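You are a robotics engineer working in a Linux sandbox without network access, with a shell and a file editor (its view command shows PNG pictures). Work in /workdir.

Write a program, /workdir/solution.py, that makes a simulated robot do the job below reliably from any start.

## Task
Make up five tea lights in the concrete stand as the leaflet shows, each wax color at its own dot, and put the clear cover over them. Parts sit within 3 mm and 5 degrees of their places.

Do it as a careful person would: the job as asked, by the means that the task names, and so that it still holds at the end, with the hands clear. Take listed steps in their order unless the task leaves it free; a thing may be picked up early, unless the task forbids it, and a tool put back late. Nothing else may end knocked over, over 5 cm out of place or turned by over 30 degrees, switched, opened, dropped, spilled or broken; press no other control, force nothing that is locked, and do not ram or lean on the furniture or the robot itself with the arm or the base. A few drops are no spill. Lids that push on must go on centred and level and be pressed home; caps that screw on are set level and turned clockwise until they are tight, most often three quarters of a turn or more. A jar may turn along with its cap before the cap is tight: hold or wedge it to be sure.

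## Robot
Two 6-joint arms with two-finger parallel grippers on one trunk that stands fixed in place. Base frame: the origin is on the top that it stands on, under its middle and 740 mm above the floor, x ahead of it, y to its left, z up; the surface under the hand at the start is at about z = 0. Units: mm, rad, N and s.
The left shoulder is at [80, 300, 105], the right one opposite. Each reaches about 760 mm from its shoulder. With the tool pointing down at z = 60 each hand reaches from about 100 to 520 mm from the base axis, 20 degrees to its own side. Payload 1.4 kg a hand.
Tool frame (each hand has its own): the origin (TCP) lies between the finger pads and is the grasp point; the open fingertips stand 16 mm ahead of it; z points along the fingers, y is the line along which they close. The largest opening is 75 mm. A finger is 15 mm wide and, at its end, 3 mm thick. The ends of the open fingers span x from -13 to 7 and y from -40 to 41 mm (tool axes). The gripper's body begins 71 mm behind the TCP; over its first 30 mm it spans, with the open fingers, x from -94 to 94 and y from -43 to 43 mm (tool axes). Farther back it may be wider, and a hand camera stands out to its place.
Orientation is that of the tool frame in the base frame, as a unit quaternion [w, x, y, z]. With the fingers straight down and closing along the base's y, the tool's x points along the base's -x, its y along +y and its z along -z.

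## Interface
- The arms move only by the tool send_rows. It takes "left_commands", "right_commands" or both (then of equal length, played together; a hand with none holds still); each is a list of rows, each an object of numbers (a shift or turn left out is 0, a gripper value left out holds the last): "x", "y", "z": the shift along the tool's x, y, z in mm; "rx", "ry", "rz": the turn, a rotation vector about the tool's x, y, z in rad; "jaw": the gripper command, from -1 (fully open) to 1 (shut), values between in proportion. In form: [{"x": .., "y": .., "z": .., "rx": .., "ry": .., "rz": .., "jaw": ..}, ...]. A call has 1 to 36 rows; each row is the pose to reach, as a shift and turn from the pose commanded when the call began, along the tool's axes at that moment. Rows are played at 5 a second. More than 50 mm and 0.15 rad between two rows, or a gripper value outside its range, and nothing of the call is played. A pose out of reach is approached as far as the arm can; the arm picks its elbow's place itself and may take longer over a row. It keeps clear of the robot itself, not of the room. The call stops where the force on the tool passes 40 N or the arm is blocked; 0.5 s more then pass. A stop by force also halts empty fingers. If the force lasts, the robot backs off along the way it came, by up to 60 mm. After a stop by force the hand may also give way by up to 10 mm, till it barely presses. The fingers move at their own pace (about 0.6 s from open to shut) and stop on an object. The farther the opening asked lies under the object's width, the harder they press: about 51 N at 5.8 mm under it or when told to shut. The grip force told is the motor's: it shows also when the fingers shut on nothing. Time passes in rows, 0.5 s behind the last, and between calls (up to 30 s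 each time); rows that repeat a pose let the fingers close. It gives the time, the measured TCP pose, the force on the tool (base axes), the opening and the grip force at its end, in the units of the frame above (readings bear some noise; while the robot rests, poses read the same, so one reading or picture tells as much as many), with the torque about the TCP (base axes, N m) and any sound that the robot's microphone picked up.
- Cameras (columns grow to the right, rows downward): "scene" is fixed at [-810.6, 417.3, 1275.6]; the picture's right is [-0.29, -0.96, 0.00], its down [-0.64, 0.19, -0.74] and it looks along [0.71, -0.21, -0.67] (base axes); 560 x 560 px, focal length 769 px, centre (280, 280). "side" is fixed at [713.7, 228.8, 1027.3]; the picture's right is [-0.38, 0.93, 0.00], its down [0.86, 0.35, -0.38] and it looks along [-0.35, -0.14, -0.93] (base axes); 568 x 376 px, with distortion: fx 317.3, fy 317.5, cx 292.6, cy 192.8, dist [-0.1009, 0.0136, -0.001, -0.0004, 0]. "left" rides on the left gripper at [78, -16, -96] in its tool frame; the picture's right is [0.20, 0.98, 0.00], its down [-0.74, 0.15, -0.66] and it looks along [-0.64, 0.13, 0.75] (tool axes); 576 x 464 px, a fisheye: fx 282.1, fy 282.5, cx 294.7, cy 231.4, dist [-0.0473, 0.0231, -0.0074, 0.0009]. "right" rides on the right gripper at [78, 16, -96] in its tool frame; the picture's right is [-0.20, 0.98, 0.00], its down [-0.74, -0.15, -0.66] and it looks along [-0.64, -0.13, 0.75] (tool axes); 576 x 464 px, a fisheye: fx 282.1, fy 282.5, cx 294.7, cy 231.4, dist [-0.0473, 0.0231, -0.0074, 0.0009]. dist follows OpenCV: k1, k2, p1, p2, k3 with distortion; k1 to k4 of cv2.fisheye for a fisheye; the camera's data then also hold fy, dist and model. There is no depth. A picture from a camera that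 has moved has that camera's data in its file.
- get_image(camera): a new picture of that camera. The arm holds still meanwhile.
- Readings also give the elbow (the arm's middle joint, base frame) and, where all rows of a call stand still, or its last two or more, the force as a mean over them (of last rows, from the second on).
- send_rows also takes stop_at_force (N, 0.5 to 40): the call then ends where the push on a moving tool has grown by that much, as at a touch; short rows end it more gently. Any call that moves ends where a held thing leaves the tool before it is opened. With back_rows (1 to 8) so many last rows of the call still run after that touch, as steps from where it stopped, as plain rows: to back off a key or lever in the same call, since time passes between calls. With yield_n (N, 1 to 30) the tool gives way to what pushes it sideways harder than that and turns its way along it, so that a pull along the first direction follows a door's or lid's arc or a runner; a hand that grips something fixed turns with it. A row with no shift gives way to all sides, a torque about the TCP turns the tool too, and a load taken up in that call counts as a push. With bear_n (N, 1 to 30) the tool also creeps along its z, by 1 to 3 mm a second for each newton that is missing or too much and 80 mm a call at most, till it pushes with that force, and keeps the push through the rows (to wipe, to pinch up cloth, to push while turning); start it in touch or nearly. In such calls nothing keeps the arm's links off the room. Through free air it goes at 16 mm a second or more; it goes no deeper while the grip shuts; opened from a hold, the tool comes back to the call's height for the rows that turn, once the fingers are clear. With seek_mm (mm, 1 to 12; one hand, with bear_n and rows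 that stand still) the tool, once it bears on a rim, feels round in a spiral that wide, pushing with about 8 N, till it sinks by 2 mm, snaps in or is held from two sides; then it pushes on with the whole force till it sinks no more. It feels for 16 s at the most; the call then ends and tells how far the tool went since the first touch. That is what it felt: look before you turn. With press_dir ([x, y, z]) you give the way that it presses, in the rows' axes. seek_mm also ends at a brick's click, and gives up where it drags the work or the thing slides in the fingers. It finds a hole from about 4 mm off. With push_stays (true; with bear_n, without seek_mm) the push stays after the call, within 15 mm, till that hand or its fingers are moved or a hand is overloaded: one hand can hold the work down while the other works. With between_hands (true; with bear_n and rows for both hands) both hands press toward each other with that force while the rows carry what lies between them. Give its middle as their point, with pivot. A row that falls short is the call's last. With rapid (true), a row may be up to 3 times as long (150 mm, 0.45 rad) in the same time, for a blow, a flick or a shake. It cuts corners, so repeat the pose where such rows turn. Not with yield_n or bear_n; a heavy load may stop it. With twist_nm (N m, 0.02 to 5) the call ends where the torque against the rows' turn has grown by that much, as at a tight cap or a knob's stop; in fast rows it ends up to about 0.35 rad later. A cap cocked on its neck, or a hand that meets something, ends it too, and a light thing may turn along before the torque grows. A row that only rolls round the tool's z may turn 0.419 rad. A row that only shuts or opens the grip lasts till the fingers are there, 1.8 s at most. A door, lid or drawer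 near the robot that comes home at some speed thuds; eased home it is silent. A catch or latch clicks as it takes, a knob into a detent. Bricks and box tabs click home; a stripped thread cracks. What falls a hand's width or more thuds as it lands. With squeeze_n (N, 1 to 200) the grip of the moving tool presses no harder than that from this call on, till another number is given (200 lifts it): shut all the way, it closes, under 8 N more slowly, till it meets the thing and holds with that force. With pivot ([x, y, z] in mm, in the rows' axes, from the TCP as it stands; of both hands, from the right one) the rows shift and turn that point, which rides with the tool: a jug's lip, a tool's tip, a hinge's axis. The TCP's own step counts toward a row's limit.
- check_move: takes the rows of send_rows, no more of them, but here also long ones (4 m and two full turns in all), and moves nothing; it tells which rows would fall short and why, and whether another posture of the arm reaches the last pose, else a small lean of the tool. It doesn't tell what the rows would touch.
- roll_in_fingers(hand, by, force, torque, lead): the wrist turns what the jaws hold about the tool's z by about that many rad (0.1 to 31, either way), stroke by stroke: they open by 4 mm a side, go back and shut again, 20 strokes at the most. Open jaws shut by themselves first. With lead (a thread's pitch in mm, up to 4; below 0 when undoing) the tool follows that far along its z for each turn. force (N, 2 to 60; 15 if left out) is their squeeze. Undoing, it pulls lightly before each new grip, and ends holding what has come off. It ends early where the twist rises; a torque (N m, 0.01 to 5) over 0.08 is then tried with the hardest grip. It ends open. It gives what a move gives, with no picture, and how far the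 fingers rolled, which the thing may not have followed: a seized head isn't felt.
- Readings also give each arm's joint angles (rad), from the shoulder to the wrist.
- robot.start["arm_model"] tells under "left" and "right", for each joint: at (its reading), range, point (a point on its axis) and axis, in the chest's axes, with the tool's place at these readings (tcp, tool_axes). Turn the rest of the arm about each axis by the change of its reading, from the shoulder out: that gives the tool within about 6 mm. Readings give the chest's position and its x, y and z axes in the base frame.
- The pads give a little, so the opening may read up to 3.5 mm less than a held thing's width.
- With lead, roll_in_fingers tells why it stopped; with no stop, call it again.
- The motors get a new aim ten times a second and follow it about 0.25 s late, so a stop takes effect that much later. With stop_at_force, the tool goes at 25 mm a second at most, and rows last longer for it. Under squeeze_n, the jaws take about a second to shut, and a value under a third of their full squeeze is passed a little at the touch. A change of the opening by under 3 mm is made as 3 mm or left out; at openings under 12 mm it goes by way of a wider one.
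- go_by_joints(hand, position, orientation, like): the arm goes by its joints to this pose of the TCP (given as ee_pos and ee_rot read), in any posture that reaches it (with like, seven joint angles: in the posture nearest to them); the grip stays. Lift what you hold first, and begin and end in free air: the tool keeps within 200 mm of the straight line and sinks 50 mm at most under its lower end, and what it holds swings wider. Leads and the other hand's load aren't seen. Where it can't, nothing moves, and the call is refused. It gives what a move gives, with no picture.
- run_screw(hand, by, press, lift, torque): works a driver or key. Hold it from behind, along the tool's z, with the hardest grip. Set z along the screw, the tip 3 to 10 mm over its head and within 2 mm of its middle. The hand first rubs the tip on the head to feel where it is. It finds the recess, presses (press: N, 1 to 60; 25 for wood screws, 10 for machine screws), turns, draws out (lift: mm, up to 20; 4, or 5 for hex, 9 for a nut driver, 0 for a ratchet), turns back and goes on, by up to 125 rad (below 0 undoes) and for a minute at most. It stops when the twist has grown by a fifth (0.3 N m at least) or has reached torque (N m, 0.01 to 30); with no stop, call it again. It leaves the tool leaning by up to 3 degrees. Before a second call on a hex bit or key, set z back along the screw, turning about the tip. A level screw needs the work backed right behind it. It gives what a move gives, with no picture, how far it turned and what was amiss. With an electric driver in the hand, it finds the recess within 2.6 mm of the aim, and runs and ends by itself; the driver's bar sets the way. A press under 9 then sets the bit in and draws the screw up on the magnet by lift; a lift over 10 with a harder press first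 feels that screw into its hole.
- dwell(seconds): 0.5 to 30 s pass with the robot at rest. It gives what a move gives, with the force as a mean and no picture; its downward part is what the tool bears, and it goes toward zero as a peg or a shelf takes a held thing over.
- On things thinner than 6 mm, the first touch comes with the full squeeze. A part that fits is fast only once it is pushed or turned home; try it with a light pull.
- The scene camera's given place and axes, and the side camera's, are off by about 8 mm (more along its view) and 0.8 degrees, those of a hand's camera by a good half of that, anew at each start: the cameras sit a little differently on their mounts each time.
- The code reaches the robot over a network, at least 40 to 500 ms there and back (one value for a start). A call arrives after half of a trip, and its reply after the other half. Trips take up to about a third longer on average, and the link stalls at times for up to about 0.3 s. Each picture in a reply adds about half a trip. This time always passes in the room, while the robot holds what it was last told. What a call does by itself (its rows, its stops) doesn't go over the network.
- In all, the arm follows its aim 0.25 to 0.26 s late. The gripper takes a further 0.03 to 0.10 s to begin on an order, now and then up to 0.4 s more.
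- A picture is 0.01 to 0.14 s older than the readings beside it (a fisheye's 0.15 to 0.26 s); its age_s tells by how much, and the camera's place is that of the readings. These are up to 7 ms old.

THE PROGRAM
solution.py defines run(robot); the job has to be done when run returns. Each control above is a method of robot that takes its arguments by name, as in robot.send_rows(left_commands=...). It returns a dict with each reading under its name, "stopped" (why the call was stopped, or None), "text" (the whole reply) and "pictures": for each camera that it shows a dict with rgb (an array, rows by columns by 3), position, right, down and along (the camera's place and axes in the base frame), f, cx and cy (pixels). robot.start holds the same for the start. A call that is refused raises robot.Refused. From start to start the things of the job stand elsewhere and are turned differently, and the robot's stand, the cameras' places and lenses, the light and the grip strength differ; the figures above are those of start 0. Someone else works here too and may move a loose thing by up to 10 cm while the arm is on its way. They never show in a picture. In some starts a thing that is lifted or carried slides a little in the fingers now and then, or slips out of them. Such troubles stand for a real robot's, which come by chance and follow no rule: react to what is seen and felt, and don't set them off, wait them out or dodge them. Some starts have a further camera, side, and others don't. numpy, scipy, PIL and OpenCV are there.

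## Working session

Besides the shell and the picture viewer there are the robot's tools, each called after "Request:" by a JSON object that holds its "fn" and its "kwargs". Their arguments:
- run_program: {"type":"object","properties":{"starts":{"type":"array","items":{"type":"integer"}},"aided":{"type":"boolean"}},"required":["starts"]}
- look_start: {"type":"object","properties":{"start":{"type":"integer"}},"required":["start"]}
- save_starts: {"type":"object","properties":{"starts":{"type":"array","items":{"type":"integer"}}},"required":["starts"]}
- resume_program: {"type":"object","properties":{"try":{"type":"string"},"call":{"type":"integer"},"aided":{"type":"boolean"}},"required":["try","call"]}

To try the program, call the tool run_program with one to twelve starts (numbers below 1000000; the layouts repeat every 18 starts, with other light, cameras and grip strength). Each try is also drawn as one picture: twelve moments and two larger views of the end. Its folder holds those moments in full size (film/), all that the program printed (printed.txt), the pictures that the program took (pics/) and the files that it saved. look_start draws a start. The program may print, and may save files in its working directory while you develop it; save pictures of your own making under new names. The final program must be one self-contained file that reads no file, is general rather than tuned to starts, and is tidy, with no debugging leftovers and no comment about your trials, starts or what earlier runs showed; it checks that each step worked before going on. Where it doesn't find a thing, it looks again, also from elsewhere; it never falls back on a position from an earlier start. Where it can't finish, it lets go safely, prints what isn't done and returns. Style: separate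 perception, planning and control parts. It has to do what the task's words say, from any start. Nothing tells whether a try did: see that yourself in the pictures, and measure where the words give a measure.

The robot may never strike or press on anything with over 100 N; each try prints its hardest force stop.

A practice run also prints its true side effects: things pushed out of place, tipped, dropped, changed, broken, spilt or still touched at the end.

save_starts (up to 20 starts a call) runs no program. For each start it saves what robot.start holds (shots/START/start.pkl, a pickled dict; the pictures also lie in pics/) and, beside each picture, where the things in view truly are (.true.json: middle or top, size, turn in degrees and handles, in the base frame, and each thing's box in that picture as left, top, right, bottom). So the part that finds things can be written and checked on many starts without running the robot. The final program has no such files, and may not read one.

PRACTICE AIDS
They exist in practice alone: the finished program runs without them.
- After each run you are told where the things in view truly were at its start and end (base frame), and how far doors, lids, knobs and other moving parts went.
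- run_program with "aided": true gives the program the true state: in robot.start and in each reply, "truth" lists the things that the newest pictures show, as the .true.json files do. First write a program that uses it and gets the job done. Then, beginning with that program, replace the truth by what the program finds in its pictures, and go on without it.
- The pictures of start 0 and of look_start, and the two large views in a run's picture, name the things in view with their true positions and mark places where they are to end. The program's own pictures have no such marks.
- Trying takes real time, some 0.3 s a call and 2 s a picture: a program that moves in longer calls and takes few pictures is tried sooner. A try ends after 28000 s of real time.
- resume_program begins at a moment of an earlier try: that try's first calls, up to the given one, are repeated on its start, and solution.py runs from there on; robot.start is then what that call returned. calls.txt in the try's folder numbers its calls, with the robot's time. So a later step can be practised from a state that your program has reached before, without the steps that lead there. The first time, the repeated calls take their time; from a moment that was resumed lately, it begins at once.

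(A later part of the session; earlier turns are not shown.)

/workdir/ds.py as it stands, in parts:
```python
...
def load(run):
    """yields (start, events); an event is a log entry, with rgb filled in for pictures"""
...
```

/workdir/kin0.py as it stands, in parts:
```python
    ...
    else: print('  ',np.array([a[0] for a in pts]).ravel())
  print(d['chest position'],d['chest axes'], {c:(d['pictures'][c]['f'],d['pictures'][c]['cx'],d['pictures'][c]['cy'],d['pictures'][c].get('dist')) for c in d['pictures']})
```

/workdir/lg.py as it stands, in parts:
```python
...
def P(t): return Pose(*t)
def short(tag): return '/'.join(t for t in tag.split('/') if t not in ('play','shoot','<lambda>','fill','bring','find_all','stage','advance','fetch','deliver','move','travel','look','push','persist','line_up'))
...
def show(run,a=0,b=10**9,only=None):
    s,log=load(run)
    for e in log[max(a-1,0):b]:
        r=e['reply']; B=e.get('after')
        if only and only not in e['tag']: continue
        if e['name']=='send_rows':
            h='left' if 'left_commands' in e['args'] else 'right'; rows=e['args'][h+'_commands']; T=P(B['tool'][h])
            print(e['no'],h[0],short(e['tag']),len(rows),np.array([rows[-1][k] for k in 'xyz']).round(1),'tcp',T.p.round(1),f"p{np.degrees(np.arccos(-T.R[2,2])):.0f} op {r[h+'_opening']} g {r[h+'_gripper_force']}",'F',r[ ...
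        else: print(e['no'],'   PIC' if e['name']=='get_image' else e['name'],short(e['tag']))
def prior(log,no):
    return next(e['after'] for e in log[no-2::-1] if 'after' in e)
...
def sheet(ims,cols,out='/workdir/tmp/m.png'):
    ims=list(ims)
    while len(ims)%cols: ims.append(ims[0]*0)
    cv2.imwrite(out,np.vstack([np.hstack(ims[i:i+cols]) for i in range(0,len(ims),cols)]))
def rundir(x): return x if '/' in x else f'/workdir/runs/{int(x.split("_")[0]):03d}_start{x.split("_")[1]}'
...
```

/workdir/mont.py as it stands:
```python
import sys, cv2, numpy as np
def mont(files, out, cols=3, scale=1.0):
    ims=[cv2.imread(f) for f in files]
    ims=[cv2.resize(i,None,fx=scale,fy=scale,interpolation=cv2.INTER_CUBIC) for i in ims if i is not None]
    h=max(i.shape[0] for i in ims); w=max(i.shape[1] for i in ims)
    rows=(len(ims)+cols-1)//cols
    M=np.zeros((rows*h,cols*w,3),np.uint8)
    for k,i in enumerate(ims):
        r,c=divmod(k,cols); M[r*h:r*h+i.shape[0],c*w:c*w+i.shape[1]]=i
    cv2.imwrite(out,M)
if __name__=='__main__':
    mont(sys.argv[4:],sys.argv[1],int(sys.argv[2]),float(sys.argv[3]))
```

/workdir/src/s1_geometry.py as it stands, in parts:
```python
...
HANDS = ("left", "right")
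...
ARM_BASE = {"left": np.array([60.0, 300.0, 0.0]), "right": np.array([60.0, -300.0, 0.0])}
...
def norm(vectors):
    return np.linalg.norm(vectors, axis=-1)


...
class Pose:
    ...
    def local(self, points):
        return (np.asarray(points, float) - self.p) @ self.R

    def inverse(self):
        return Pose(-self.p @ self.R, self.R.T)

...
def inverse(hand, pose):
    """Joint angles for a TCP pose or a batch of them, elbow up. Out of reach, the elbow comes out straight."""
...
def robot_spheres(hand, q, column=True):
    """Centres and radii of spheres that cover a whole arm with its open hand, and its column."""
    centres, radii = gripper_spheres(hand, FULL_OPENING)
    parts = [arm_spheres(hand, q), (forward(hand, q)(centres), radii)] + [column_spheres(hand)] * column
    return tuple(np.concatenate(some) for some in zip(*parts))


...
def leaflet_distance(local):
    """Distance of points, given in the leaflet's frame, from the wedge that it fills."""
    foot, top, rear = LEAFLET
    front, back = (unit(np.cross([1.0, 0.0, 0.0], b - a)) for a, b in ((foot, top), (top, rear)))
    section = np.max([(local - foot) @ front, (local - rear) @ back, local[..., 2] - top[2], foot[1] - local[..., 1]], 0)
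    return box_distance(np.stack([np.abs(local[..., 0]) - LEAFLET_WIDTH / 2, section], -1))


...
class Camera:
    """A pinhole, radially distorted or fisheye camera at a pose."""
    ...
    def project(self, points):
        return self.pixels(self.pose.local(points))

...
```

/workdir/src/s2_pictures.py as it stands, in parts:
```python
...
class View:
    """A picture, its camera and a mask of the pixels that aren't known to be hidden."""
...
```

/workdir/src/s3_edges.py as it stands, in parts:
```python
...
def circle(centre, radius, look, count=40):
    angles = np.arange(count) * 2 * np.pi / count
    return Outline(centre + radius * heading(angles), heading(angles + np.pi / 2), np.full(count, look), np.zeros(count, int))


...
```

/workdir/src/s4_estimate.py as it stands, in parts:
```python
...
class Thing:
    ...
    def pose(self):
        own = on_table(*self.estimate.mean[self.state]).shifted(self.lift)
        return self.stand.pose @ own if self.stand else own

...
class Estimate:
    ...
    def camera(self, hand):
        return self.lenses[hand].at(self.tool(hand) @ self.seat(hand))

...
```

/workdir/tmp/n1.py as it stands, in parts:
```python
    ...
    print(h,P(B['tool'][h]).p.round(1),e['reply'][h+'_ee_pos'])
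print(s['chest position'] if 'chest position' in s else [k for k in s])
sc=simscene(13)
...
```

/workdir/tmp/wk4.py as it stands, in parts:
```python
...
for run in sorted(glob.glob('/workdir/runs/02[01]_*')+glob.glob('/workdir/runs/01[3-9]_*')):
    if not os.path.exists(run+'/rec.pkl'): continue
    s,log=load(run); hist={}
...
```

```bash
cd /workdir && cat > tmp/k1.py <<'E'
from lg import *
import glob
keys=Counter(); ex={}
for d in sorted(glob.glob('/workdir/runs/0[23][1-9]_start*')):
    if not os.path.exists(d+'/rec.pkl'): continue
    try: s,log=load(d)
    except Exception as e: continue
    base=None
    for e in log:
        if e['name']!='send_rows': continue
        for k,v in e['reply'].items():
            if ' ' in k and k not in('left_joint angles','right_joint angles','chest position','chest axes'):
                keys[k]+=1; ex.setdefault(k,[]).append((d[-12:].replace('_start','_'),e['no'],short(e['tag'])[-40:],str(v)[:70]))
for k,n in keys.items():
    print(n,repr(k))
    for x in ex[k][:14 if 'lean' in k else 3]: print('    ',*x)
E
cd tmp && sed -i '1s/^/import sys,os; sys.path.insert(0,"\/workdir")\n/' k1.py && python3 k1.py | cut -c1-200 | head -70
```

```text
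3997 "right joints allow a turn about the tool's z of"
     021_101 1 find/survey/hand/park/go [2.269, -2.269]
     021_101 31 find/survey/go [1.571, -2.618]
     021_101 33 find/survey/go [3.316, -0.873]
9982 "left joints allow a turn about the tool's z of"
     021_101 2 find/survey/go [2.618, -1.745]
     021_101 4 find/survey/go [0.873, -3.316]
     021_101 6 find/survey/go [0.873, -3.316]
2173 'left_mean force'
     021_101 53 pick/grasp/grip [0.33, 0.52, 0.32]
     021_101 67 leave/release/grip [0.2, 0.41, 0.22]
     021_101 81 pick/grasp/grip [-0.95, 0.54, 0.04]
2173 'right_mean force'
     021_101 53 pick/grasp/grip [-1.12, -1.28, 0.12]
     021_101 67 leave/release/grip [-3.52, -1.44, -1.27]
     021_101 81 pick/grasp/grip [1.27, 0.66, 0.6]
1 'stopped in row 6 (left hand)'
     021_102 228 put_in/glide the held thing left the tool; the commanded pose is now the measured o
2 'the right forearm leant on something, up to 7 N'
     021_104 31 find/survey/go 
     /021_94 35 find/survey/go 
3 'right hand out of reach, approached as far as the arm can'
     021_107 373 pick/approach/go row 13 (row 13: the arm would meet the robot's body; short by 7.0 mm a
     021_107 461 pick/approach/go row 13 (row 13: the arm would meet the robot's body; short by 6.0 mm a
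     027_143 307 pick/approach/glide row 2 (row 2: the arm would meet the robot's body; short by 6.0 mm and
2 'stopped in row 8 (left hand)'
     /021_90 566 pick/take_up/withdraw the held thing left the tool; the commanded pose is now the measured o
     031_141 322 pick/take_up/withdraw the held thing left the tool; the commanded pose is now the measured o
86 'left hand out of reach, approached as far as the arm can'
     /021_90 744 put_in/glide row 1 (row 1: joint 4 at its end (1 is at the shoulder); short by 4.0 
     /021_90 794 put_in/glide row 1 (row 1: joint 4 at its end (1 is at the shoulder); short by 4.0 
     /021_90 811 put_in/glide row 1 (row 1: joint 4 at its end (1 is at the shoulder); short by 4.0 
1 'the right forearm leant on something, up to 6 N'
     /021_94 37 find/survey/go 
1 'the right forearm leant on something, up to 4 N'
     023_112 33 find/survey/go 
1 'the right upper arm leant on something, up to 4 N'
     027_126 29 find/survey/go 
1 'the right upper arm leant on something, up to 7 N'
     027_126 31 find/survey/go 
1 'stopped in row 9 (left hand)'
     031_135 410 pick_cover/take_up/withdraw the held thing left the tool; the commanded pose is now the measured o
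1 'stopped in row 7 (left hand)'
     031_145 387 put_in/go the held thing left the tool; the commanded pose is now the measured o
```

```bash
cd /workdir/tmp && cat > k2.py <<'E'
import sys,os; sys.path.insert(0,"/workdir")
from lg import *
for r,nos in (('21_90',[744]),('27_143',[307]),('21_107',[373]),('31_138',None)):
    s,log=load(rundir(r)); c=0
    for e in log:
        ks=[k for k in e['reply'] if 'out of reach' in k]
        if ks and (nos is None or e['no'] in nos) and c<2:
            c+=1; print(r,e['no'],short(e['tag']),e['reply'][ks[0]][:400])
for r,nos in (('21_104',[31]),('21_94',[35,37]),('23_112',[33]),('27_126',[29,31])):
    s,log=load(rundir(r))
    for n in nos:
        e=log[n-1]; B=e['after']; A=prior(log,n)
        print(r,n,'tcp',P(A['tool']['right']).p.round(),P(B['tool']['right']).p.round(),'q',np.round(e['reply']['right_joint angles'],2),'elbow',e['reply']['right_elbow'],'leaf',P(B['leaflet']).p.round(),round(np.degrees(P(B['leaflet']).yaw)),'final',P(log[-1]['after']['leaflet']).p.round(),round(np.degrees(P(log[-1]['after']['leaflet']).yaw)))
E
python3 k2.py; grep -n "def mast_spheres" -A12 ../src/s1_geometry.py; grep -n "def arm_spheres" -A22 ../src/s1_geometry.py; grep -n "LEAFLET" -B1 -A3 ../src/s1_geometry.py | head -50
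```

```text
21_90 744 put_in/glide row 1 (row 1: joint 4 at its end (1 is at the shoulder); short by 4.0 mm and 0.017 rad)
27_143 307 pick/approach/glide row 2 (row 2: the arm would meet the robot's body; short by 6.0 mm and 0.035 rad)
21_107 373 pick/approach/go row 13 (row 13: the arm would meet the robot's body; short by 7.0 mm and 0.157 rad)
31_138 306 pick/approach/go row 22 (row 22: the arm would meet the robot's body; short by 4.0 mm and 0.0 rad)
31_138 316 pick/take_up/withdraw row 3 (row 3: the arm would meet the robot's body; short by 8.0 mm and 0.0 rad)
21_104 31 tcp [ 261. -319.  170.] [  41. -470.  113.] q [-1.75 -0.04  0.    1.95  1.44  1.6   0.43] elbow [58.0, -311.1, 369.0] leaf [674.  12.   0.] -136 final [674.  12.   0.] -136
21_94 35 tcp [ -25. -447.  112.] [  41. -470.  109.] q [-1.48 -0.08  0.    2.01  1.46  1.54 -1.  ] elbow [60.1, -297.8, 368.0] leaf [606. -42.   0.] -131 final [604. -62.   0.] -134
21_94 37 tcp [  41. -470.  109.] [  84. -529.  115.] q [-1.6   0.02  0.    1.85  1.39  1.6   1.07] elbow [59.0, -323.9, 369.1] leaf [606. -42.   0.] -131 final [604. -62.   0.] -134
23_112 33 tcp [  41. -471.  114.] [  81. -527.  117.] q [-1.53  0.08  0.    1.78  1.38  1.6   0.44] elbow [61.7, -340.9, 367.9] leaf [628. -30.   0.] -130 final [606. -58.   0.] -133
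27_126 29 tcp [ 262. -299.  170.] [ 579. -301.  137.] q [ 0.04  0.75  0.    0.78  1.11  1.59 -0.46] elbow [260.0, -290.9, 298.0] leaf [ 350. -380.    0.] -177 final [ 336. -362.    0.] -178
27_126 31 tcp [ 579. -301.  137.] [ 646. -178.  126.] q [0.12 0.79 0.   0.91 0.72 1.51 1.13] elbow [266.0, -275.0, 290.0] leaf [ 350. -380.    0.] -177 final [ 336. -362.    0.] -178
249:def mast_spheres(foot=True):
250-    centres = np.vstack([np.linspace(POLE[0], POLE[1], 16), np.linspace(POLE[1], POLE[2], 5)] + [20.0 * UP] * foot)
251-    return centres, np.where(centres[:, 2] < POLE[0, 2], 56.0, 40.0)
252-
253-
254-def leaflet_distance(local):
255-    """Distance of points, given in the leaflet's frame, from the wedge that it fills."""
256-    foot, top, rear = LEAFLET
257-    front, back = (unit(np.cross([1.0, 0.0, 0.0], b - a)) for a, b in ((foot, top), (top, rear)))
258-    section = np.max([(local - foot) @ front, (local - rear) @ back, local[..., 2] - top[2], foot[1] - local[..., 1]], 0)
259-    return box_distance(np.stack([np.abs(local[..., 0]) - LEAFLET_WIDTH / 2, section], -1))
260-
261-
214:def arm_spheres(hand, q):
215-    """Centres and radii of spheres that cover the arm from the shoulder to the gripper's neck."""
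216-    (shoulder, elbow, pitch_joint, centre, _), (_, fore, wrist, _, tool) = link_frames(hand, q)
217-    knuckle = elbow + FOREARM[0] * fore[..., 0]
218-    spheres = [(shoulder + t * (elbow - shoulder), 38.0) for t in np.linspace(0.2, 1.0, 5)]
219-    spheres += [(knuckle + t * (pitch_joint - knuckle), 42.0) for t in np.linspace(0.0, 1.0, 6)]
220-    spheres += [(centre - 58.0 * wrist[..., 0], 42.0), (centre, 40.0), (centre + 45.0 * tool[..., 2], 38.0)]
221-    return np.stack([place for place, _ in spheres], -2), np.array([radius for _, radius in spheres])
222-
223-
224-def gripper_spheres(hand, opening):
225-    """Centres (tool frame) and radii of spheres that cover fingers, gripper body and camera."""
226-    finger = [(3, 1.5, 14, 2), (-6, 1.5, 14, 2), (2, 2.5, 6, 3), (-12, 2.5, 6, 3), (1, 4, -4, 4), (-10, 4, -4, 4),
227-              (-20, 4, -4, 4), (-2, 7, -17, 7), (-15, 7, -17, 7), (-29, 7, -17, 7), (-6, 11, -35, 11),
228-              (-25, 10, -36, 10), (-46, 9, -36, 9), (-8, 15, -56, 15), (-35, 14, -56, 14), (-62, 14, -57, 13),
229-              (-82, 14, -58, 13)]
230-    spheres = [(x, sign * (y + opening / 2), z, r) for sign in (-1, 1) for x, y, z, r in finger]
231-    spheres += [(x, y, -78, 22) for x in (-76, -44, -12) for y in (-26, 26)] + [(-82, 0, -98, 22)]
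232-    side = -16.0 if hand == "left" else 16.0
233-    spheres += [(84, side, -103, 19), (55, 0.8 * side, -110, 10), (25, 0.6 * side, -116, 10)]
234-    spheres = np.array(spheres, float)
235-    return spheres[:, :3], spheres[:, 3]
236-
35-DOT_RADIUS = 10.5
36:LEAFLET_WIDTH = 420.0
37:LEAFLET = np.array([[0.0, -96.5, 0.0], [0.0, 55.0, 265.0], [0.0, 96.5, 0.0]])  # side view: foot, top, rear
38-POLE = np.array([[0.0, 0.0, 60.0], [-150.0, 0.0, 520.0], [-110.0, 0.0, 640.0]])  # the mast between the arms
39-HUES = {"pink": 346.0, "yellow": 46.0, "green": 108.0, "blue": 211.0, "purple": 271.0}
40-
--
255-    """Distance of points, given in the leaflet's frame, from the wedge that it fills."""
256:    foot, top, rear = LEAFLET
257-    front, back = (unit(np.cross([1.0, 0.0, 0.0], b - a)) for a, b in ((foot, top), (top, rear)))
258-    section = np.max([(local - foot) @ front, (local - rear) @ back, local[..., 2] - top[2], foot[1] - local[..., 1]], 0)
259:    return box_distance(np.stack([np.abs(local[..., 0]) - LEAFLET_WIDTH / 2, section], -1))
260-
261-
262-def box_distance(excess):
```

```bash
cd /workdir && ls shots/4/pics shots/14/pics; python3 mont.py tmp/m.png 3 1.0 shots/4/pics/*scene.png shots/14/pics/*scene.png shots/0/pics/*scene.png; grep -n "leant\|lean" runs/021_start104/printed.txt runs/021_start104/calls.txt runs/021_start94/calls.txt | head; ls runs/021_start104
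```

```text
shots/14/pics:
000_left.json
000_left.png
000_left.true.json
000_right.json
000_right.png
000_right.true.json
000_scene.json
000_scene.png
000_scene.true.json
000_side.json
000_side.png
000_side.true.json

shots/4/pics:
000_left.json
000_left.png
000_left.true.json
000_right.json
000_right.png
000_right.true.json
000_scene.json
000_scene.png
000_scene.true.json
000_side.json
000_side.png
000_side.true.json
calls.txt
film
film.png
pics
printed.txt
rec.pkl
solution.py
```

View /workdir/tmp/m.png

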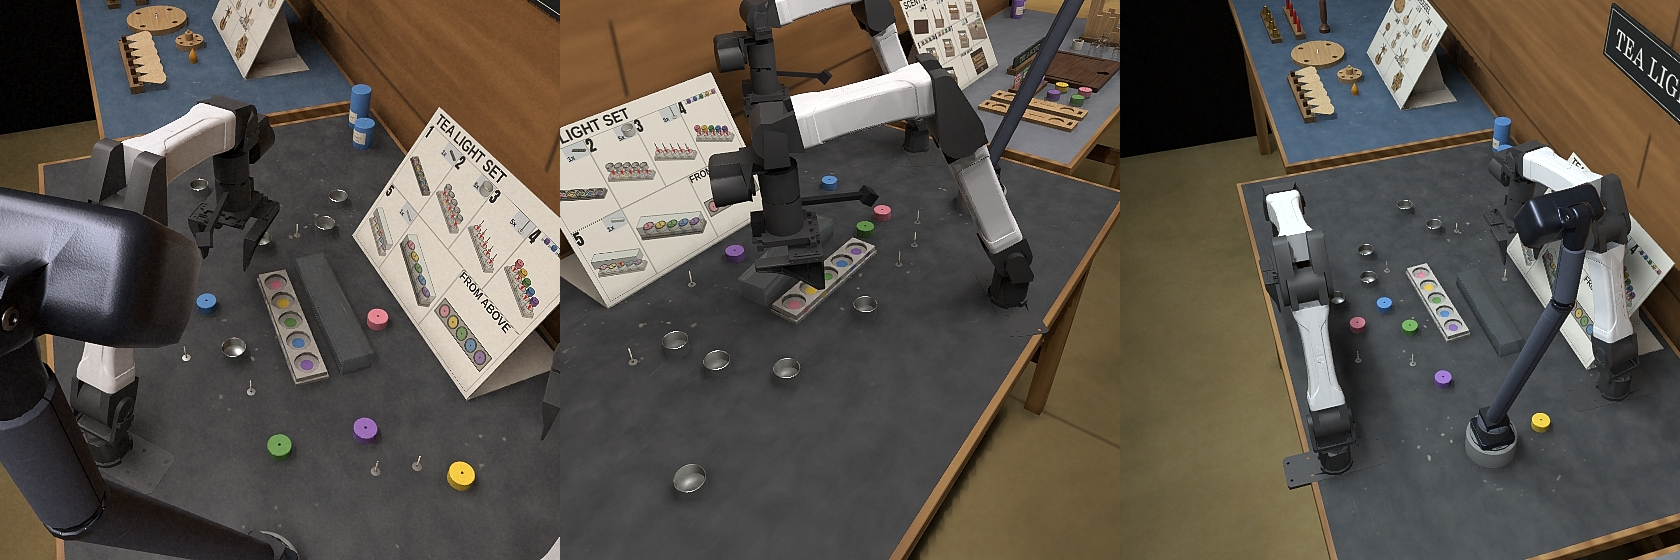

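```bash
cd /workdir && python3 lg.py 21_94 29 42 | cut -c1-150; python3 - <<'E'
from ds import *
import json
for r in ('021_start104','021_start94','023_start112'):
    s,log=load('/workdir/runs/'+r)
    print(r,{k:np.round(p['position']) for k,p in s['pictures'].items() if k in('scene','side')})
E
ls runs/021_start94/film; python3 mont.py tmp/m.png 3 1.0 shots/4/pics/*side.png shots/14/pics/*side.png shots/4/pics/*right.png
```

```text
29    PIC find/survey
30 l find/survey/go 14 [176.   35.4  -3. ] tcp [ 42.4 470.5 109.2] p14 op 75.0 g 0.0 F [0.3, 1.1, 0.7] 
31    PIC find/survey
32 l find/survey/hand/park/go 18 [-116.9  -89.1  -51.9] tcp [184.5 455.9 168.2] p6 op 75.0 g 0.0 F [-0.3, -0.3, -0.9] 
33 r find/survey/go 28 [ 245.1 -165.3   27.8] tcp [ -24.8 -447.1  111.7] p14 op 75.0 g 0.0 F [0.2, -0.5, 1.4] 
34    PIC find/survey
35 r find/survey/go 19 [45.7 53.8  3.6] tcp [  41.2 -470.4  108.8] p14 op 75.0 g 0.1 F [-0.9, -2.0, 0.2] 
36    PIC find/survey
37 r find/survey/go 23 [-63.8 -31.6 -18.8] tcp [  83.9 -529.3  115.1] p7 op 75.0 g 0.0 F [-0.6, -1.0, -0.5] 
38    PIC find/survey
39 r find/survey/go 36 [ 215.6 -108.1    4. ] tcp [ 227.8 -336.9  132. ] p8 op 75.0 g 0.1 F [1.1, 0.2, 1.6] 
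40 r find/survey/go 4 [-0.8 -2.3 20.8] tcp [ 226.8 -336.3  110.8] p14 op 75.0 g 0.1 F [-1.2, 0.2, -0.2] 
41    PIC find/survey
42 r find/survey/go 14 [-63.8 -31.5 -18.9] tcp [ 288.2 -300.9  115.3] p7 op 75.0 g 0.1 F [-1.7, -0.1, -0.4] 
021_start104 {'scene': array([ 483., 1373.,  873.]), 'side': array([ 136.,  312., 1090.])}
021_start94 {'scene': array([-337., -265.,  671.]), 'side': array([ 391., -138., 1097.])}
023_start112 {'scene': array([-271., -252.,  765.]), 'side': array([ 517.,  -24., 1125.])}
00_0s.png
01_47s.png
02_86s.png
03_127s.png
04_180s.png
05_251s.png
06_359s.png
07_492s.png
08_676s.png
09_794s.png
10_932s.png
11_1042s.png
```

View /workdir/tmp/m.png

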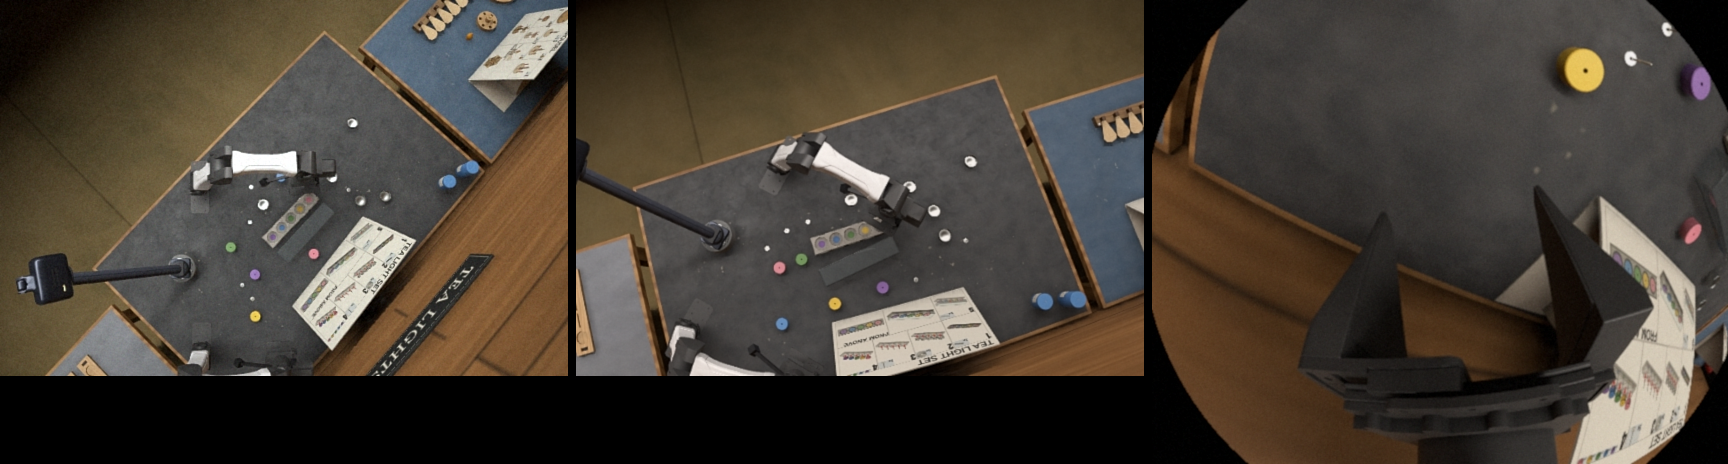

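```bash
cd /workdir && python3 lg.py 21_94 -p 34 36 38 && cp tmp/m.png tmp/m1.png && python3 mont.py tmp/m2.png 3 1.0 runs/021_start94/film/02_86s.png runs/021_start94/film/03_127s.png runs/021_start104/film/02*.png && python3 -c "
import cv2,numpy as np
a,b=cv2.imread('tmp/m1.png'),cv2.imread('tmp/m2.png'); b=cv2.resize(b,(a.shape[1],int(b.shape[0]*a.shape[1]/b.shape[1]))); cv2.imwrite('tmp/m.png',np.vstack([a,b]))"
```

```text
(no output)
```

View /workdir/tmp/m.png

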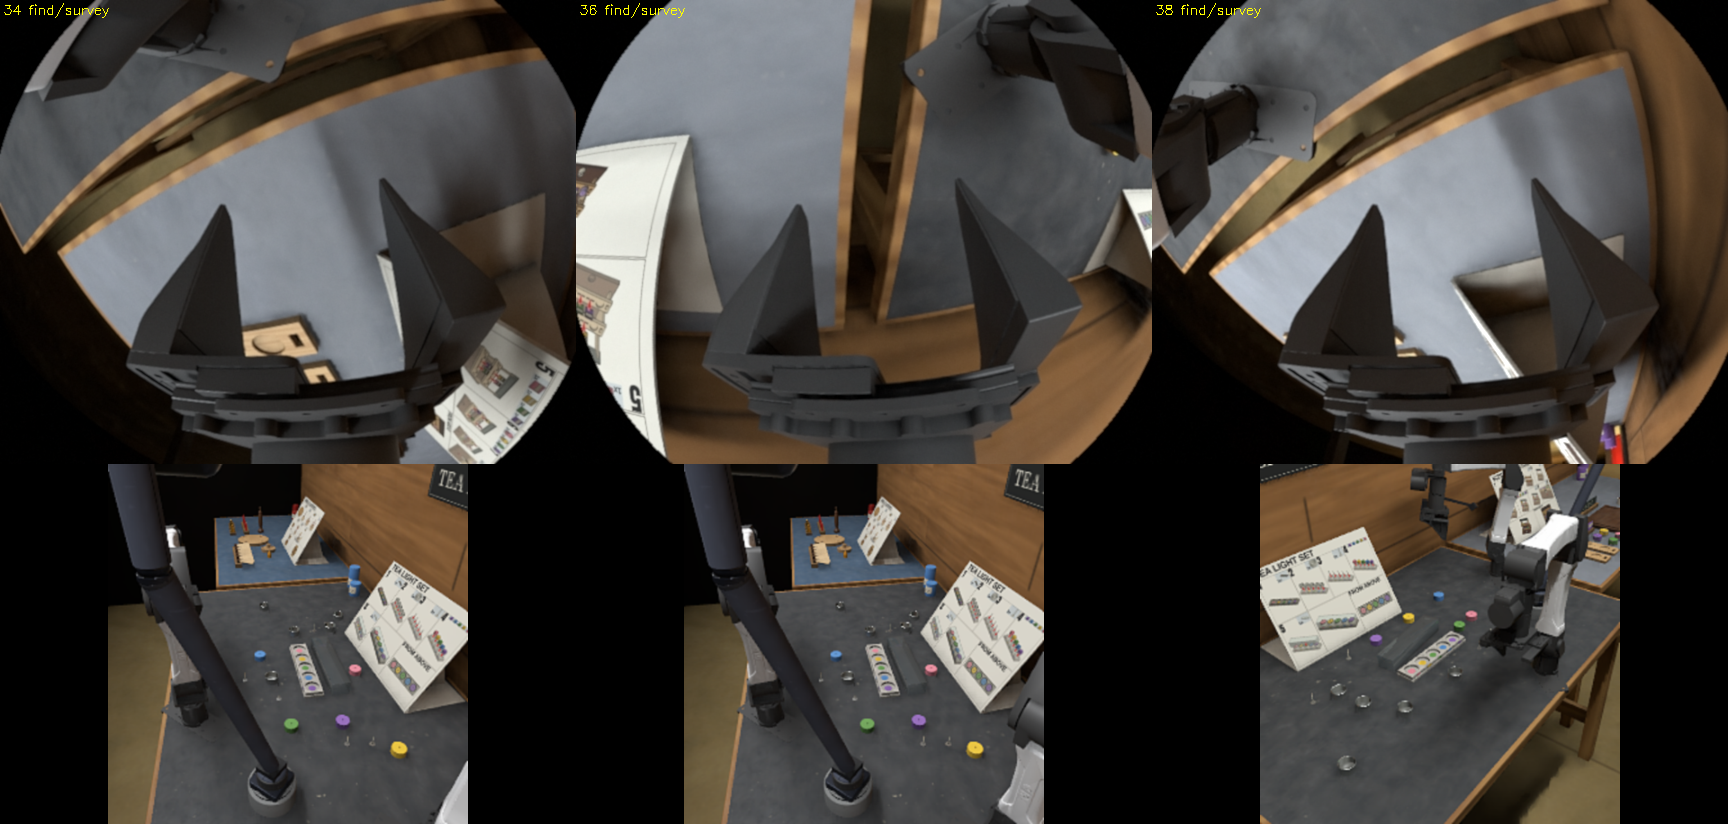

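```bash
cd /workdir && cat tmp/r2.py | head -30; cat > tmp/k3.py <<'E'
import sys,os; sys.path.insert(0,"/workdir")
from lg import *
import glob
seen={}
for d in sorted(glob.glob('/workdir/runs/0[23][1-9]_start*'),reverse=True):
    n=int(d.split('start')[1])
    if n%18 in seen or not os.path.exists(d+'/rec.pkl') or int(d[-12:].strip('/').split('_')[0][-3:]) in (24,25,26,28,29): continue
    s,log=load(d)
    if len(log)<200: continue
    seen[n%18]=(s,P(log[-1]['after']['leaflet']),n)
ims=[]
xs=np.arange(-1100,1100,4.); ys=np.arange(-750,250,4.)
G=np.stack(np.broadcast_arrays(xs[None,:],ys[::-1,None],0.),-1)
for k in sorted(seen):
    s,L,n=seen[k]; acc=None
    for cam in ('scene','side'):
        if cam not in s['pictures']: continue
        p=s['pictures'][cam]; v=View(p,Camera(p)); W=L(G.reshape(-1,3)); px=v.camera.project(W).reshape(*G.shape[:2],2).astype(np.float32)
        loc=v.camera.pose.local(W).reshape(G.shape); ok=(loc[...,2]>0)&(norm(loc[...,:2])<1.15*loc[...,2])&(px>0).all(-1)&(px<np.array(p['rgb'].shape[1::-1])-1).all(-1)
        im=cv2.remap(p['rgb'][...,::-1].copy(),px[...,0],px[...,1],1)*ok[...,None]
        acc=im if acc is None else np.where(ok[...,None],im,acc)
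    acc=acc.astype(np.uint8).copy()
    to=lambda p:(int((p[0]+1100)/4),int((250-p[1])/4))
    for h in HANDS: cv2.circle(acc,to(L.local(ARM_BASE[h])),6,(0,0,255),1)
    for x in(-600,0,600): cv2.line(acc,to((x,250)),to((x,-750)),(0,255,255),1)
    cv2.putText(acc,f'{k}',(3,14),0,.5,(0,255,255)); ims.append(acc)
    print(k,[L.local(ARM_BASE[h])[:2].round() for h in HANDS])
sheet(ims,3)
E
cd tmp && python3 k3.py
```

```text
from simscene import *
import time
def pl(p): return f'{p.hand[0]}{np.degrees(np.arccos(-p.hold.R[2,2])):.0f}/{p.cost:.1f}{("F" if abs(p.hold.R[2,1])>.1 else "R")+"%d,%d"%tuple(p.spot[:2]) if p.spot is not None else ""}' if p else 'NONE'
for n in map(int,sys.argv[1:]) if sys.argv[1:] else range(18):
    sc=simscene(n); t=time.time(); print(n,end=' ')
    for lev,kind in enumerate(LAYERS):
        print('|',end='')
        for k,th in enumerate(sorted(sc.of_kind(kind),key=lambda t:norm(t.place-sc.one('stand').place))):
            p=plan_transfer(sc,th,k); print(pl(p),end=' ')
            sc.take(th); sc.seat(k)
    if sc.one('cover'):
        p=plan_cover(sc,sc.one('cover')); print('cover',pl(p),end=' ')
    print(round(time.time()-t))
0 [array([ 252., -670.]), array([275., -71.])]
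1 [array([ 253., -681.]), array([306., -83.])]
2 [array([ 111., -602.]), array([ 506., -150.])]
3 [array([ -27., -630.]), array([ 572., -586.])]
4 [array([  83., -650.]), array([ 537., -258.])]
5 [array([  82., -558.]), array([ 516., -143.])]
6 [array([ 306., -677.]), array([311., -77.])]
7 [array([ 175., -641.]), array([ 561., -181.])]
8 [array([ 293., -678.]), array([280., -78.])]
9 [array([ 120., -622.]), array([ 558., -212.])]
10 [array([  39., -608.]), array([ 481., -202.])]
11 [array([ 396., -640.]), array([365., -41.])]
12 [array([ 122., -592.]), array([ 535., -157.])]
13 [array([-129., -599.]), array([ 469., -652.])]
14 [array([ 243., -630.]), array([ 647., -186.])]
15 [array([  83., -604.]), array([ 460., -137.])]
16 [array([-182., -634.]), array([ 415., -573.])]
17 [array([  98., -556.]), array([460., -78.])]
```

View /workdir/tmp/m.png

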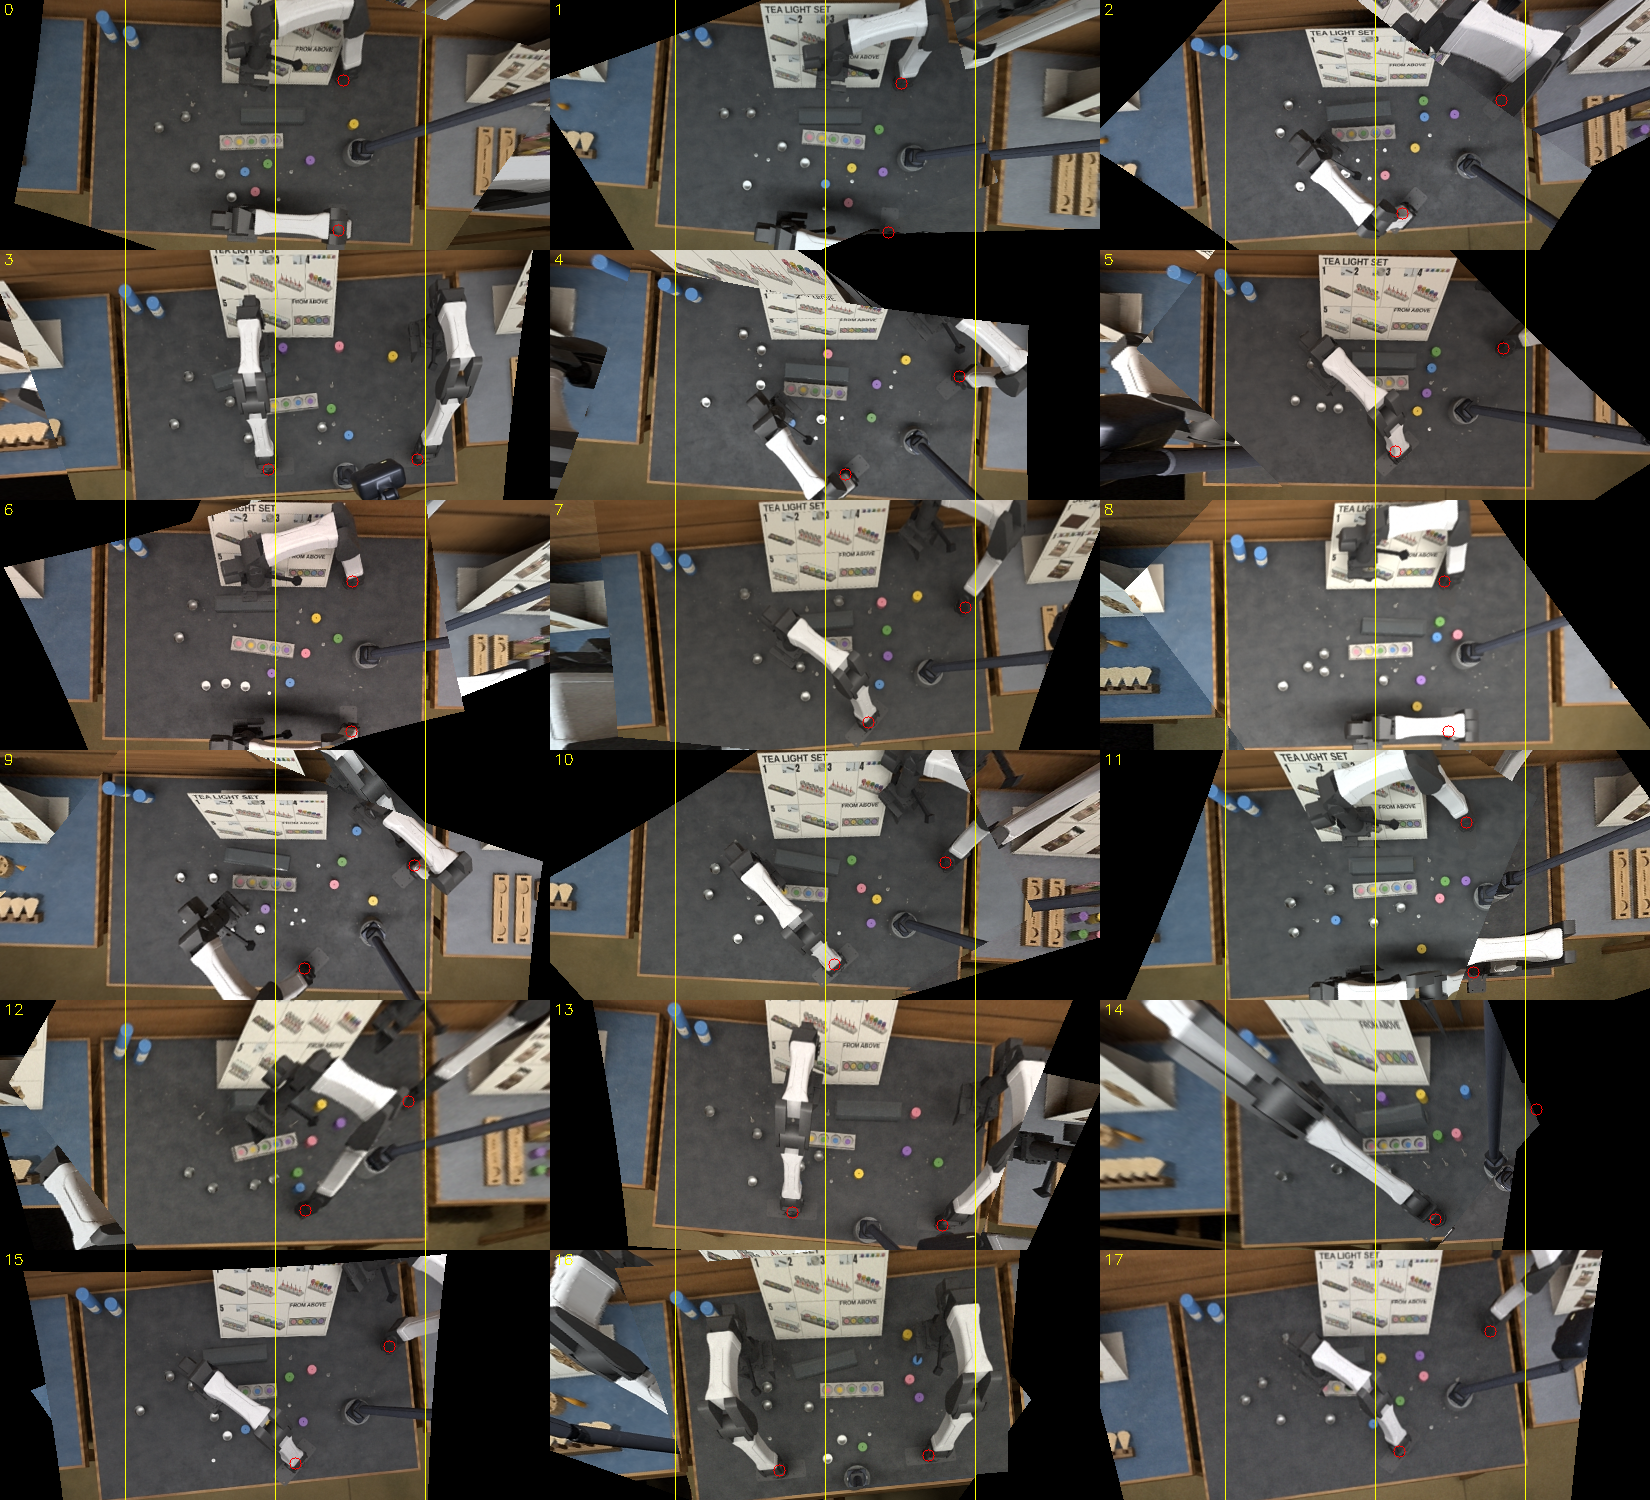

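```bash
cd /workdir && cat > tmp/k4.py <<'E'
import sys,os; sys.path.insert(0,"/workdir")
from lg import *
import glob
for d in sorted(glob.glob('/workdir/runs/0[23][1-9]_start*')):
    n=int(d.split('start')[1]); run=int(d.split('/')[-1][:3])
    if n%18 not in (0,1,6,8,11) or run not in (21,23,27,31): continue
    s,log=load(d); L=P(log[-1]['after']['leaflet']); L0=P(next(e['after'] for e in log if 'after' in e)['leaflet']); out=[]
    for e in log:
        if e['name']=='send_rows' and 'right_commands' in e['args']:
            q=inverse('right',P(e['after']['tool']['right'])); c,r=robot_spheres('right',q,column=False)
            g=leaflet_distance(L.local(c))-r; g0=leaflet_distance(L0.local(c))-r
            out.append((round(g.min()),round(g0.min()),int(g.argmin()),e['no'],short(e['tag'])[:12],'LEANT' if any('leant' in k for k in e['reply']) else ''))
    print(run,n,n%18,'shift',L0.local(L.p)[:2].round(),round(np.degrees(L.yaw-L0.yaw),1),sorted(out)[:3])
E
cd tmp && python3 k4.py; grep -n "def find_leaflet" -B30 -A32 ../src/s2_pictures.py | tail -70
```

```text
21 101 11 shift [2. 2.] -1.1 [(30, 32, 15, 35, 'find/survey/', ''), (32, 35, 1, 580, 'pick/approac', ''), (33, 35, 1, 548, 'pick/approac', '')]
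21 90 0 shift [ -7. -12.] -1.7 [(15, 30, 0, 29, 'find/survey/', ''), (17, 32, 0, 404, 'pick/approac', ''), (17, 32, 0, 410, 'pick/take_up', '')]
21 91 1 shift [0. 0.] -1.7 [(25, 27, 14, 230, 'pick/approac', ''), (25, 27, 14, 232, 'pick/grasp/g', ''), (28, 33, 0, 185, 'pick/pick_fa', '')]
21 96 6 shift [ 0. -2.] 2.3 [(32, 30, 14, 47, 'hand/park/go', ''), (32, 30, 14, 360, 'hand/park/go', ''), (32, 30, 14, 410, 'hand/park/go', '')]
23 108 0 shift [  3. -18.] -1.1 [(10, 25, 14, 202, 'pick/approac', ''), (10, 25, 14, 204, 'pick/grasp/c', ''), (11, 26, 15, 162, 'pick/approac', '')]
23 109 1 shift [-1. -8.] -2.9 [(23, 33, 14, 228, 'pick/approac', ''), (23, 33, 14, 230, 'pick/grasp/c', ''), (23, 35, 14, 1, 'find/survey/', '')]
23 114 6 shift [8. 0.] -358.3 [(37, 33, 55, 134, 'pick/pick_fa', ''), (37, 34, 14, 47, 'hand/park/go', ''), (37, 34, 14, 277, 'hand/park/go', '')]
23 116 8 shift [-32.   4.] -0.6 [(36, 31, 0, 39, 'find/survey/', ''), (36, 32, 0, 35, 'find/survey/', ''), (38, 32, 14, 1, 'find/survey/', '')]
23 119 11 shift [2. 0.] -2.3 [(21, 26, 14, 480, 'pick_cover/m', ''), (22, 26, 14, 479, 'pick_cover/m', ''), (28, 34, 14, 1, 'find/survey/', '')]
27 126 0 shift [ 13. -19.] -1.1 [(8, 23, 14, 132, 'pick/approac', ''), (9, 24, 14, 134, 'pick/grasp/c', ''), (13, 28, 0, 29, 'find/survey/', 'LEANT')]
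27 127 1 shift [-8. -3.] -1.1 [(23, 27, 14, 254, 'pick/approac', ''), (23, 27, 14, 256, 'pick/grasp/c', ''), (25, 28, 0, 209, 'pick/pick_fa', '')]
27 132 6 shift [10. -1.] -356.6 [(31, 26, 14, 47, 'hand/park/go', ''), (32, 27, 14, 95, 'recover/grip', ''), (32, 27, 14, 363, 'hand/park/go', '')]
27 134 8 shift [-8.  6.] 0.0 [(36, 31, 14, 1, 'find/survey/', ''), (36, 31, 14, 47, 'hand/park/go', ''), (38, 33, 14, 95, 'hand/park/go', '')]
27 137 11 shift [4. 6.] -1.7 [(28, 26, 14, 535, 'pick_cover/m', ''), (28, 26, 14, 536, 'pick_cover/m', ''), (31, 31, 15, 37, 'find/survey/', '')]
31 144 0 shift [ -6. -10.] -0.6 [(10, 18, 14, 188, 'pick/approac', ''), (10, 18, 14, 190, 'pick/grasp/c', ''), (16, 24, 14, 180, 'set_down/put', '')]
31 145 1 shift [-10.   5.] -1.1 [(5, 2, 15, 532, 'pick_cover/m', ''), (5, 2, 15, 533, 'pick_cover/m', ''), (5, 3, 15, 536, 'recover/grip', '')]
103-    @cached_property
104-    def well_clear(self):
105-        return cv2.erode(self.clear, np.ones((35, 35), np.uint8))
106-
107-    @cached_property
108-    def table_colour(self):
109-        points = grid(np.arange(0.0, 750.0, 12.0), np.arange(-350.0, 560.0, 12.0), [0.0]).reshape(-1, 3)
110-        colours = self.colours(self.camera.project(points[self.shows(points)]))
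111-        grey = colours[(np.ptp(colours, axis=1) < 0.25 * colours.max(1)) & (colours.min(1) > 25.0)]
112-        return np.median(grey, 0) if len(grey) > 20 else np.full(3, 70.0)
113-
114-    @cached_property
115-    def balanced(self):
116-        """The picture with the grey table made neutral."""
117-        return self.rgb * (self.table_colour.mean() / self.table_colour).astype(np.float32)
118-
119-    @cached_property
120-    def layers(self):
121-        """Brightness and colourfulness."""
122-        return np.dstack([self.balanced.mean(2), np.ptp(self.balanced, axis=2)])
123-
124-    @cached_property
125-    def slopes(self):
126-        """Gradients of the layers, flattened so that faint edges count nearly like strong ones."""
127-        rows, columns = np.gradient(cv2.GaussianBlur(self.layers, (0, 0), 1.1), axis=(0, 1))
128-        faint = 0.4 + 0.015 * cv2.GaussianBlur(self.layers[..., 0], (0, 0), 3.0)[..., None]
129-        size = (np.hypot(rows, columns) + faint) / np.maximum(self.clear[..., None], 1e-6)
130-        return np.dstack([columns / size, rows / size])[..., [0, 2, 1, 3]].astype(np.float32)
131-
132-
133:def find_leaflet(views, robot_points, guess=None):
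134-    """Pose of the leaning leaflet, an obstacle: where its face best covers the paper in the views."""
135-    foot, top, _ = LEAFLET
136-    across, up = grid(np.linspace(-0.6, 0.6, 24), np.linspace(-0.13, 1.13, 19)).reshape(-1, 2).T
137-    sheet = foot + up[:, None] * (top - foot) + across[:, None] * [LEAFLET_WIDTH, 0.0, 0.0]
138-    weights = np.where((np.abs(across) < 0.5) & (np.abs(up - 0.5) < 0.5), 1.0, -0.5)
139-    facing = unit(np.cross([1.0, 0.0, 0.0], top - foot))
140-    papers = []
141-    for view in views:
142-        relative = view.rgb / view.table_colour
143-        paper = (relative.min(2) > 1.45) & (np.ptp(relative, axis=2) < 0.3 * relative.max(2))
144-        paper = cv2.morphologyEx(paper.astype(np.uint8), cv2.MORPH_CLOSE, np.ones((7, 7), np.uint8))
145-        papers.append(cv2.GaussianBlur((paper - 0.55).astype(np.float32) * view.clear, (0, 0), 2.0))
146-
147-    def scores(places, every=1):
148-        axes, origins = turn(2, places[:, 2]), places[:, None] * [1, 1, 0]
149-        points = sheet[::every] @ axes.transpose(0, 2, 1) + origins
150-        total = -50.0 * (leaflet_distance((robot_points - origins) @ axes).min(1) < 0.0)
151-        for view, paper in zip(views, papers):
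152-            local = view.camera.pose.local(points)
153-            slant = (unit(view.camera.pose.p - points) * (axes @ facing)[:, None]).sum(-1)
154-            seen = view.colours(view.camera.pixels(local), paper) * (local[..., 2] > 1.0)
155-            total += (seen * np.sqrt(np.clip(slant, 0.0, 1.0))) @ weights[::every] * every
156-        return total
157-
158-    if guess is None:
159-        places = grid(np.arange(150.0, 900.0, 30.0), np.arange(-690.0, 700.0, 30.0), np.arange(0.0, 6.2, 0.2)).reshape(-1, 3)
160-        faces_work = (heading(places[:, 2] - np.pi / 2)[:, :2] * unit([300.0, 100.0] - places[:, :2])).sum(1) > 0.4
161-        places = places[faces_work]
162-        best = places[np.argsort(np.concatenate([scores(some, 5) for some in np.array_split(places, 20)]))[-12:]]
163-    else:
164-        best = np.array([[guess.p[0], guess.p[1], guess.yaw]])
165-    for step in (16.0, 16.0, 8.0, 8.0, 4.0, 4.0, 2.0):
```

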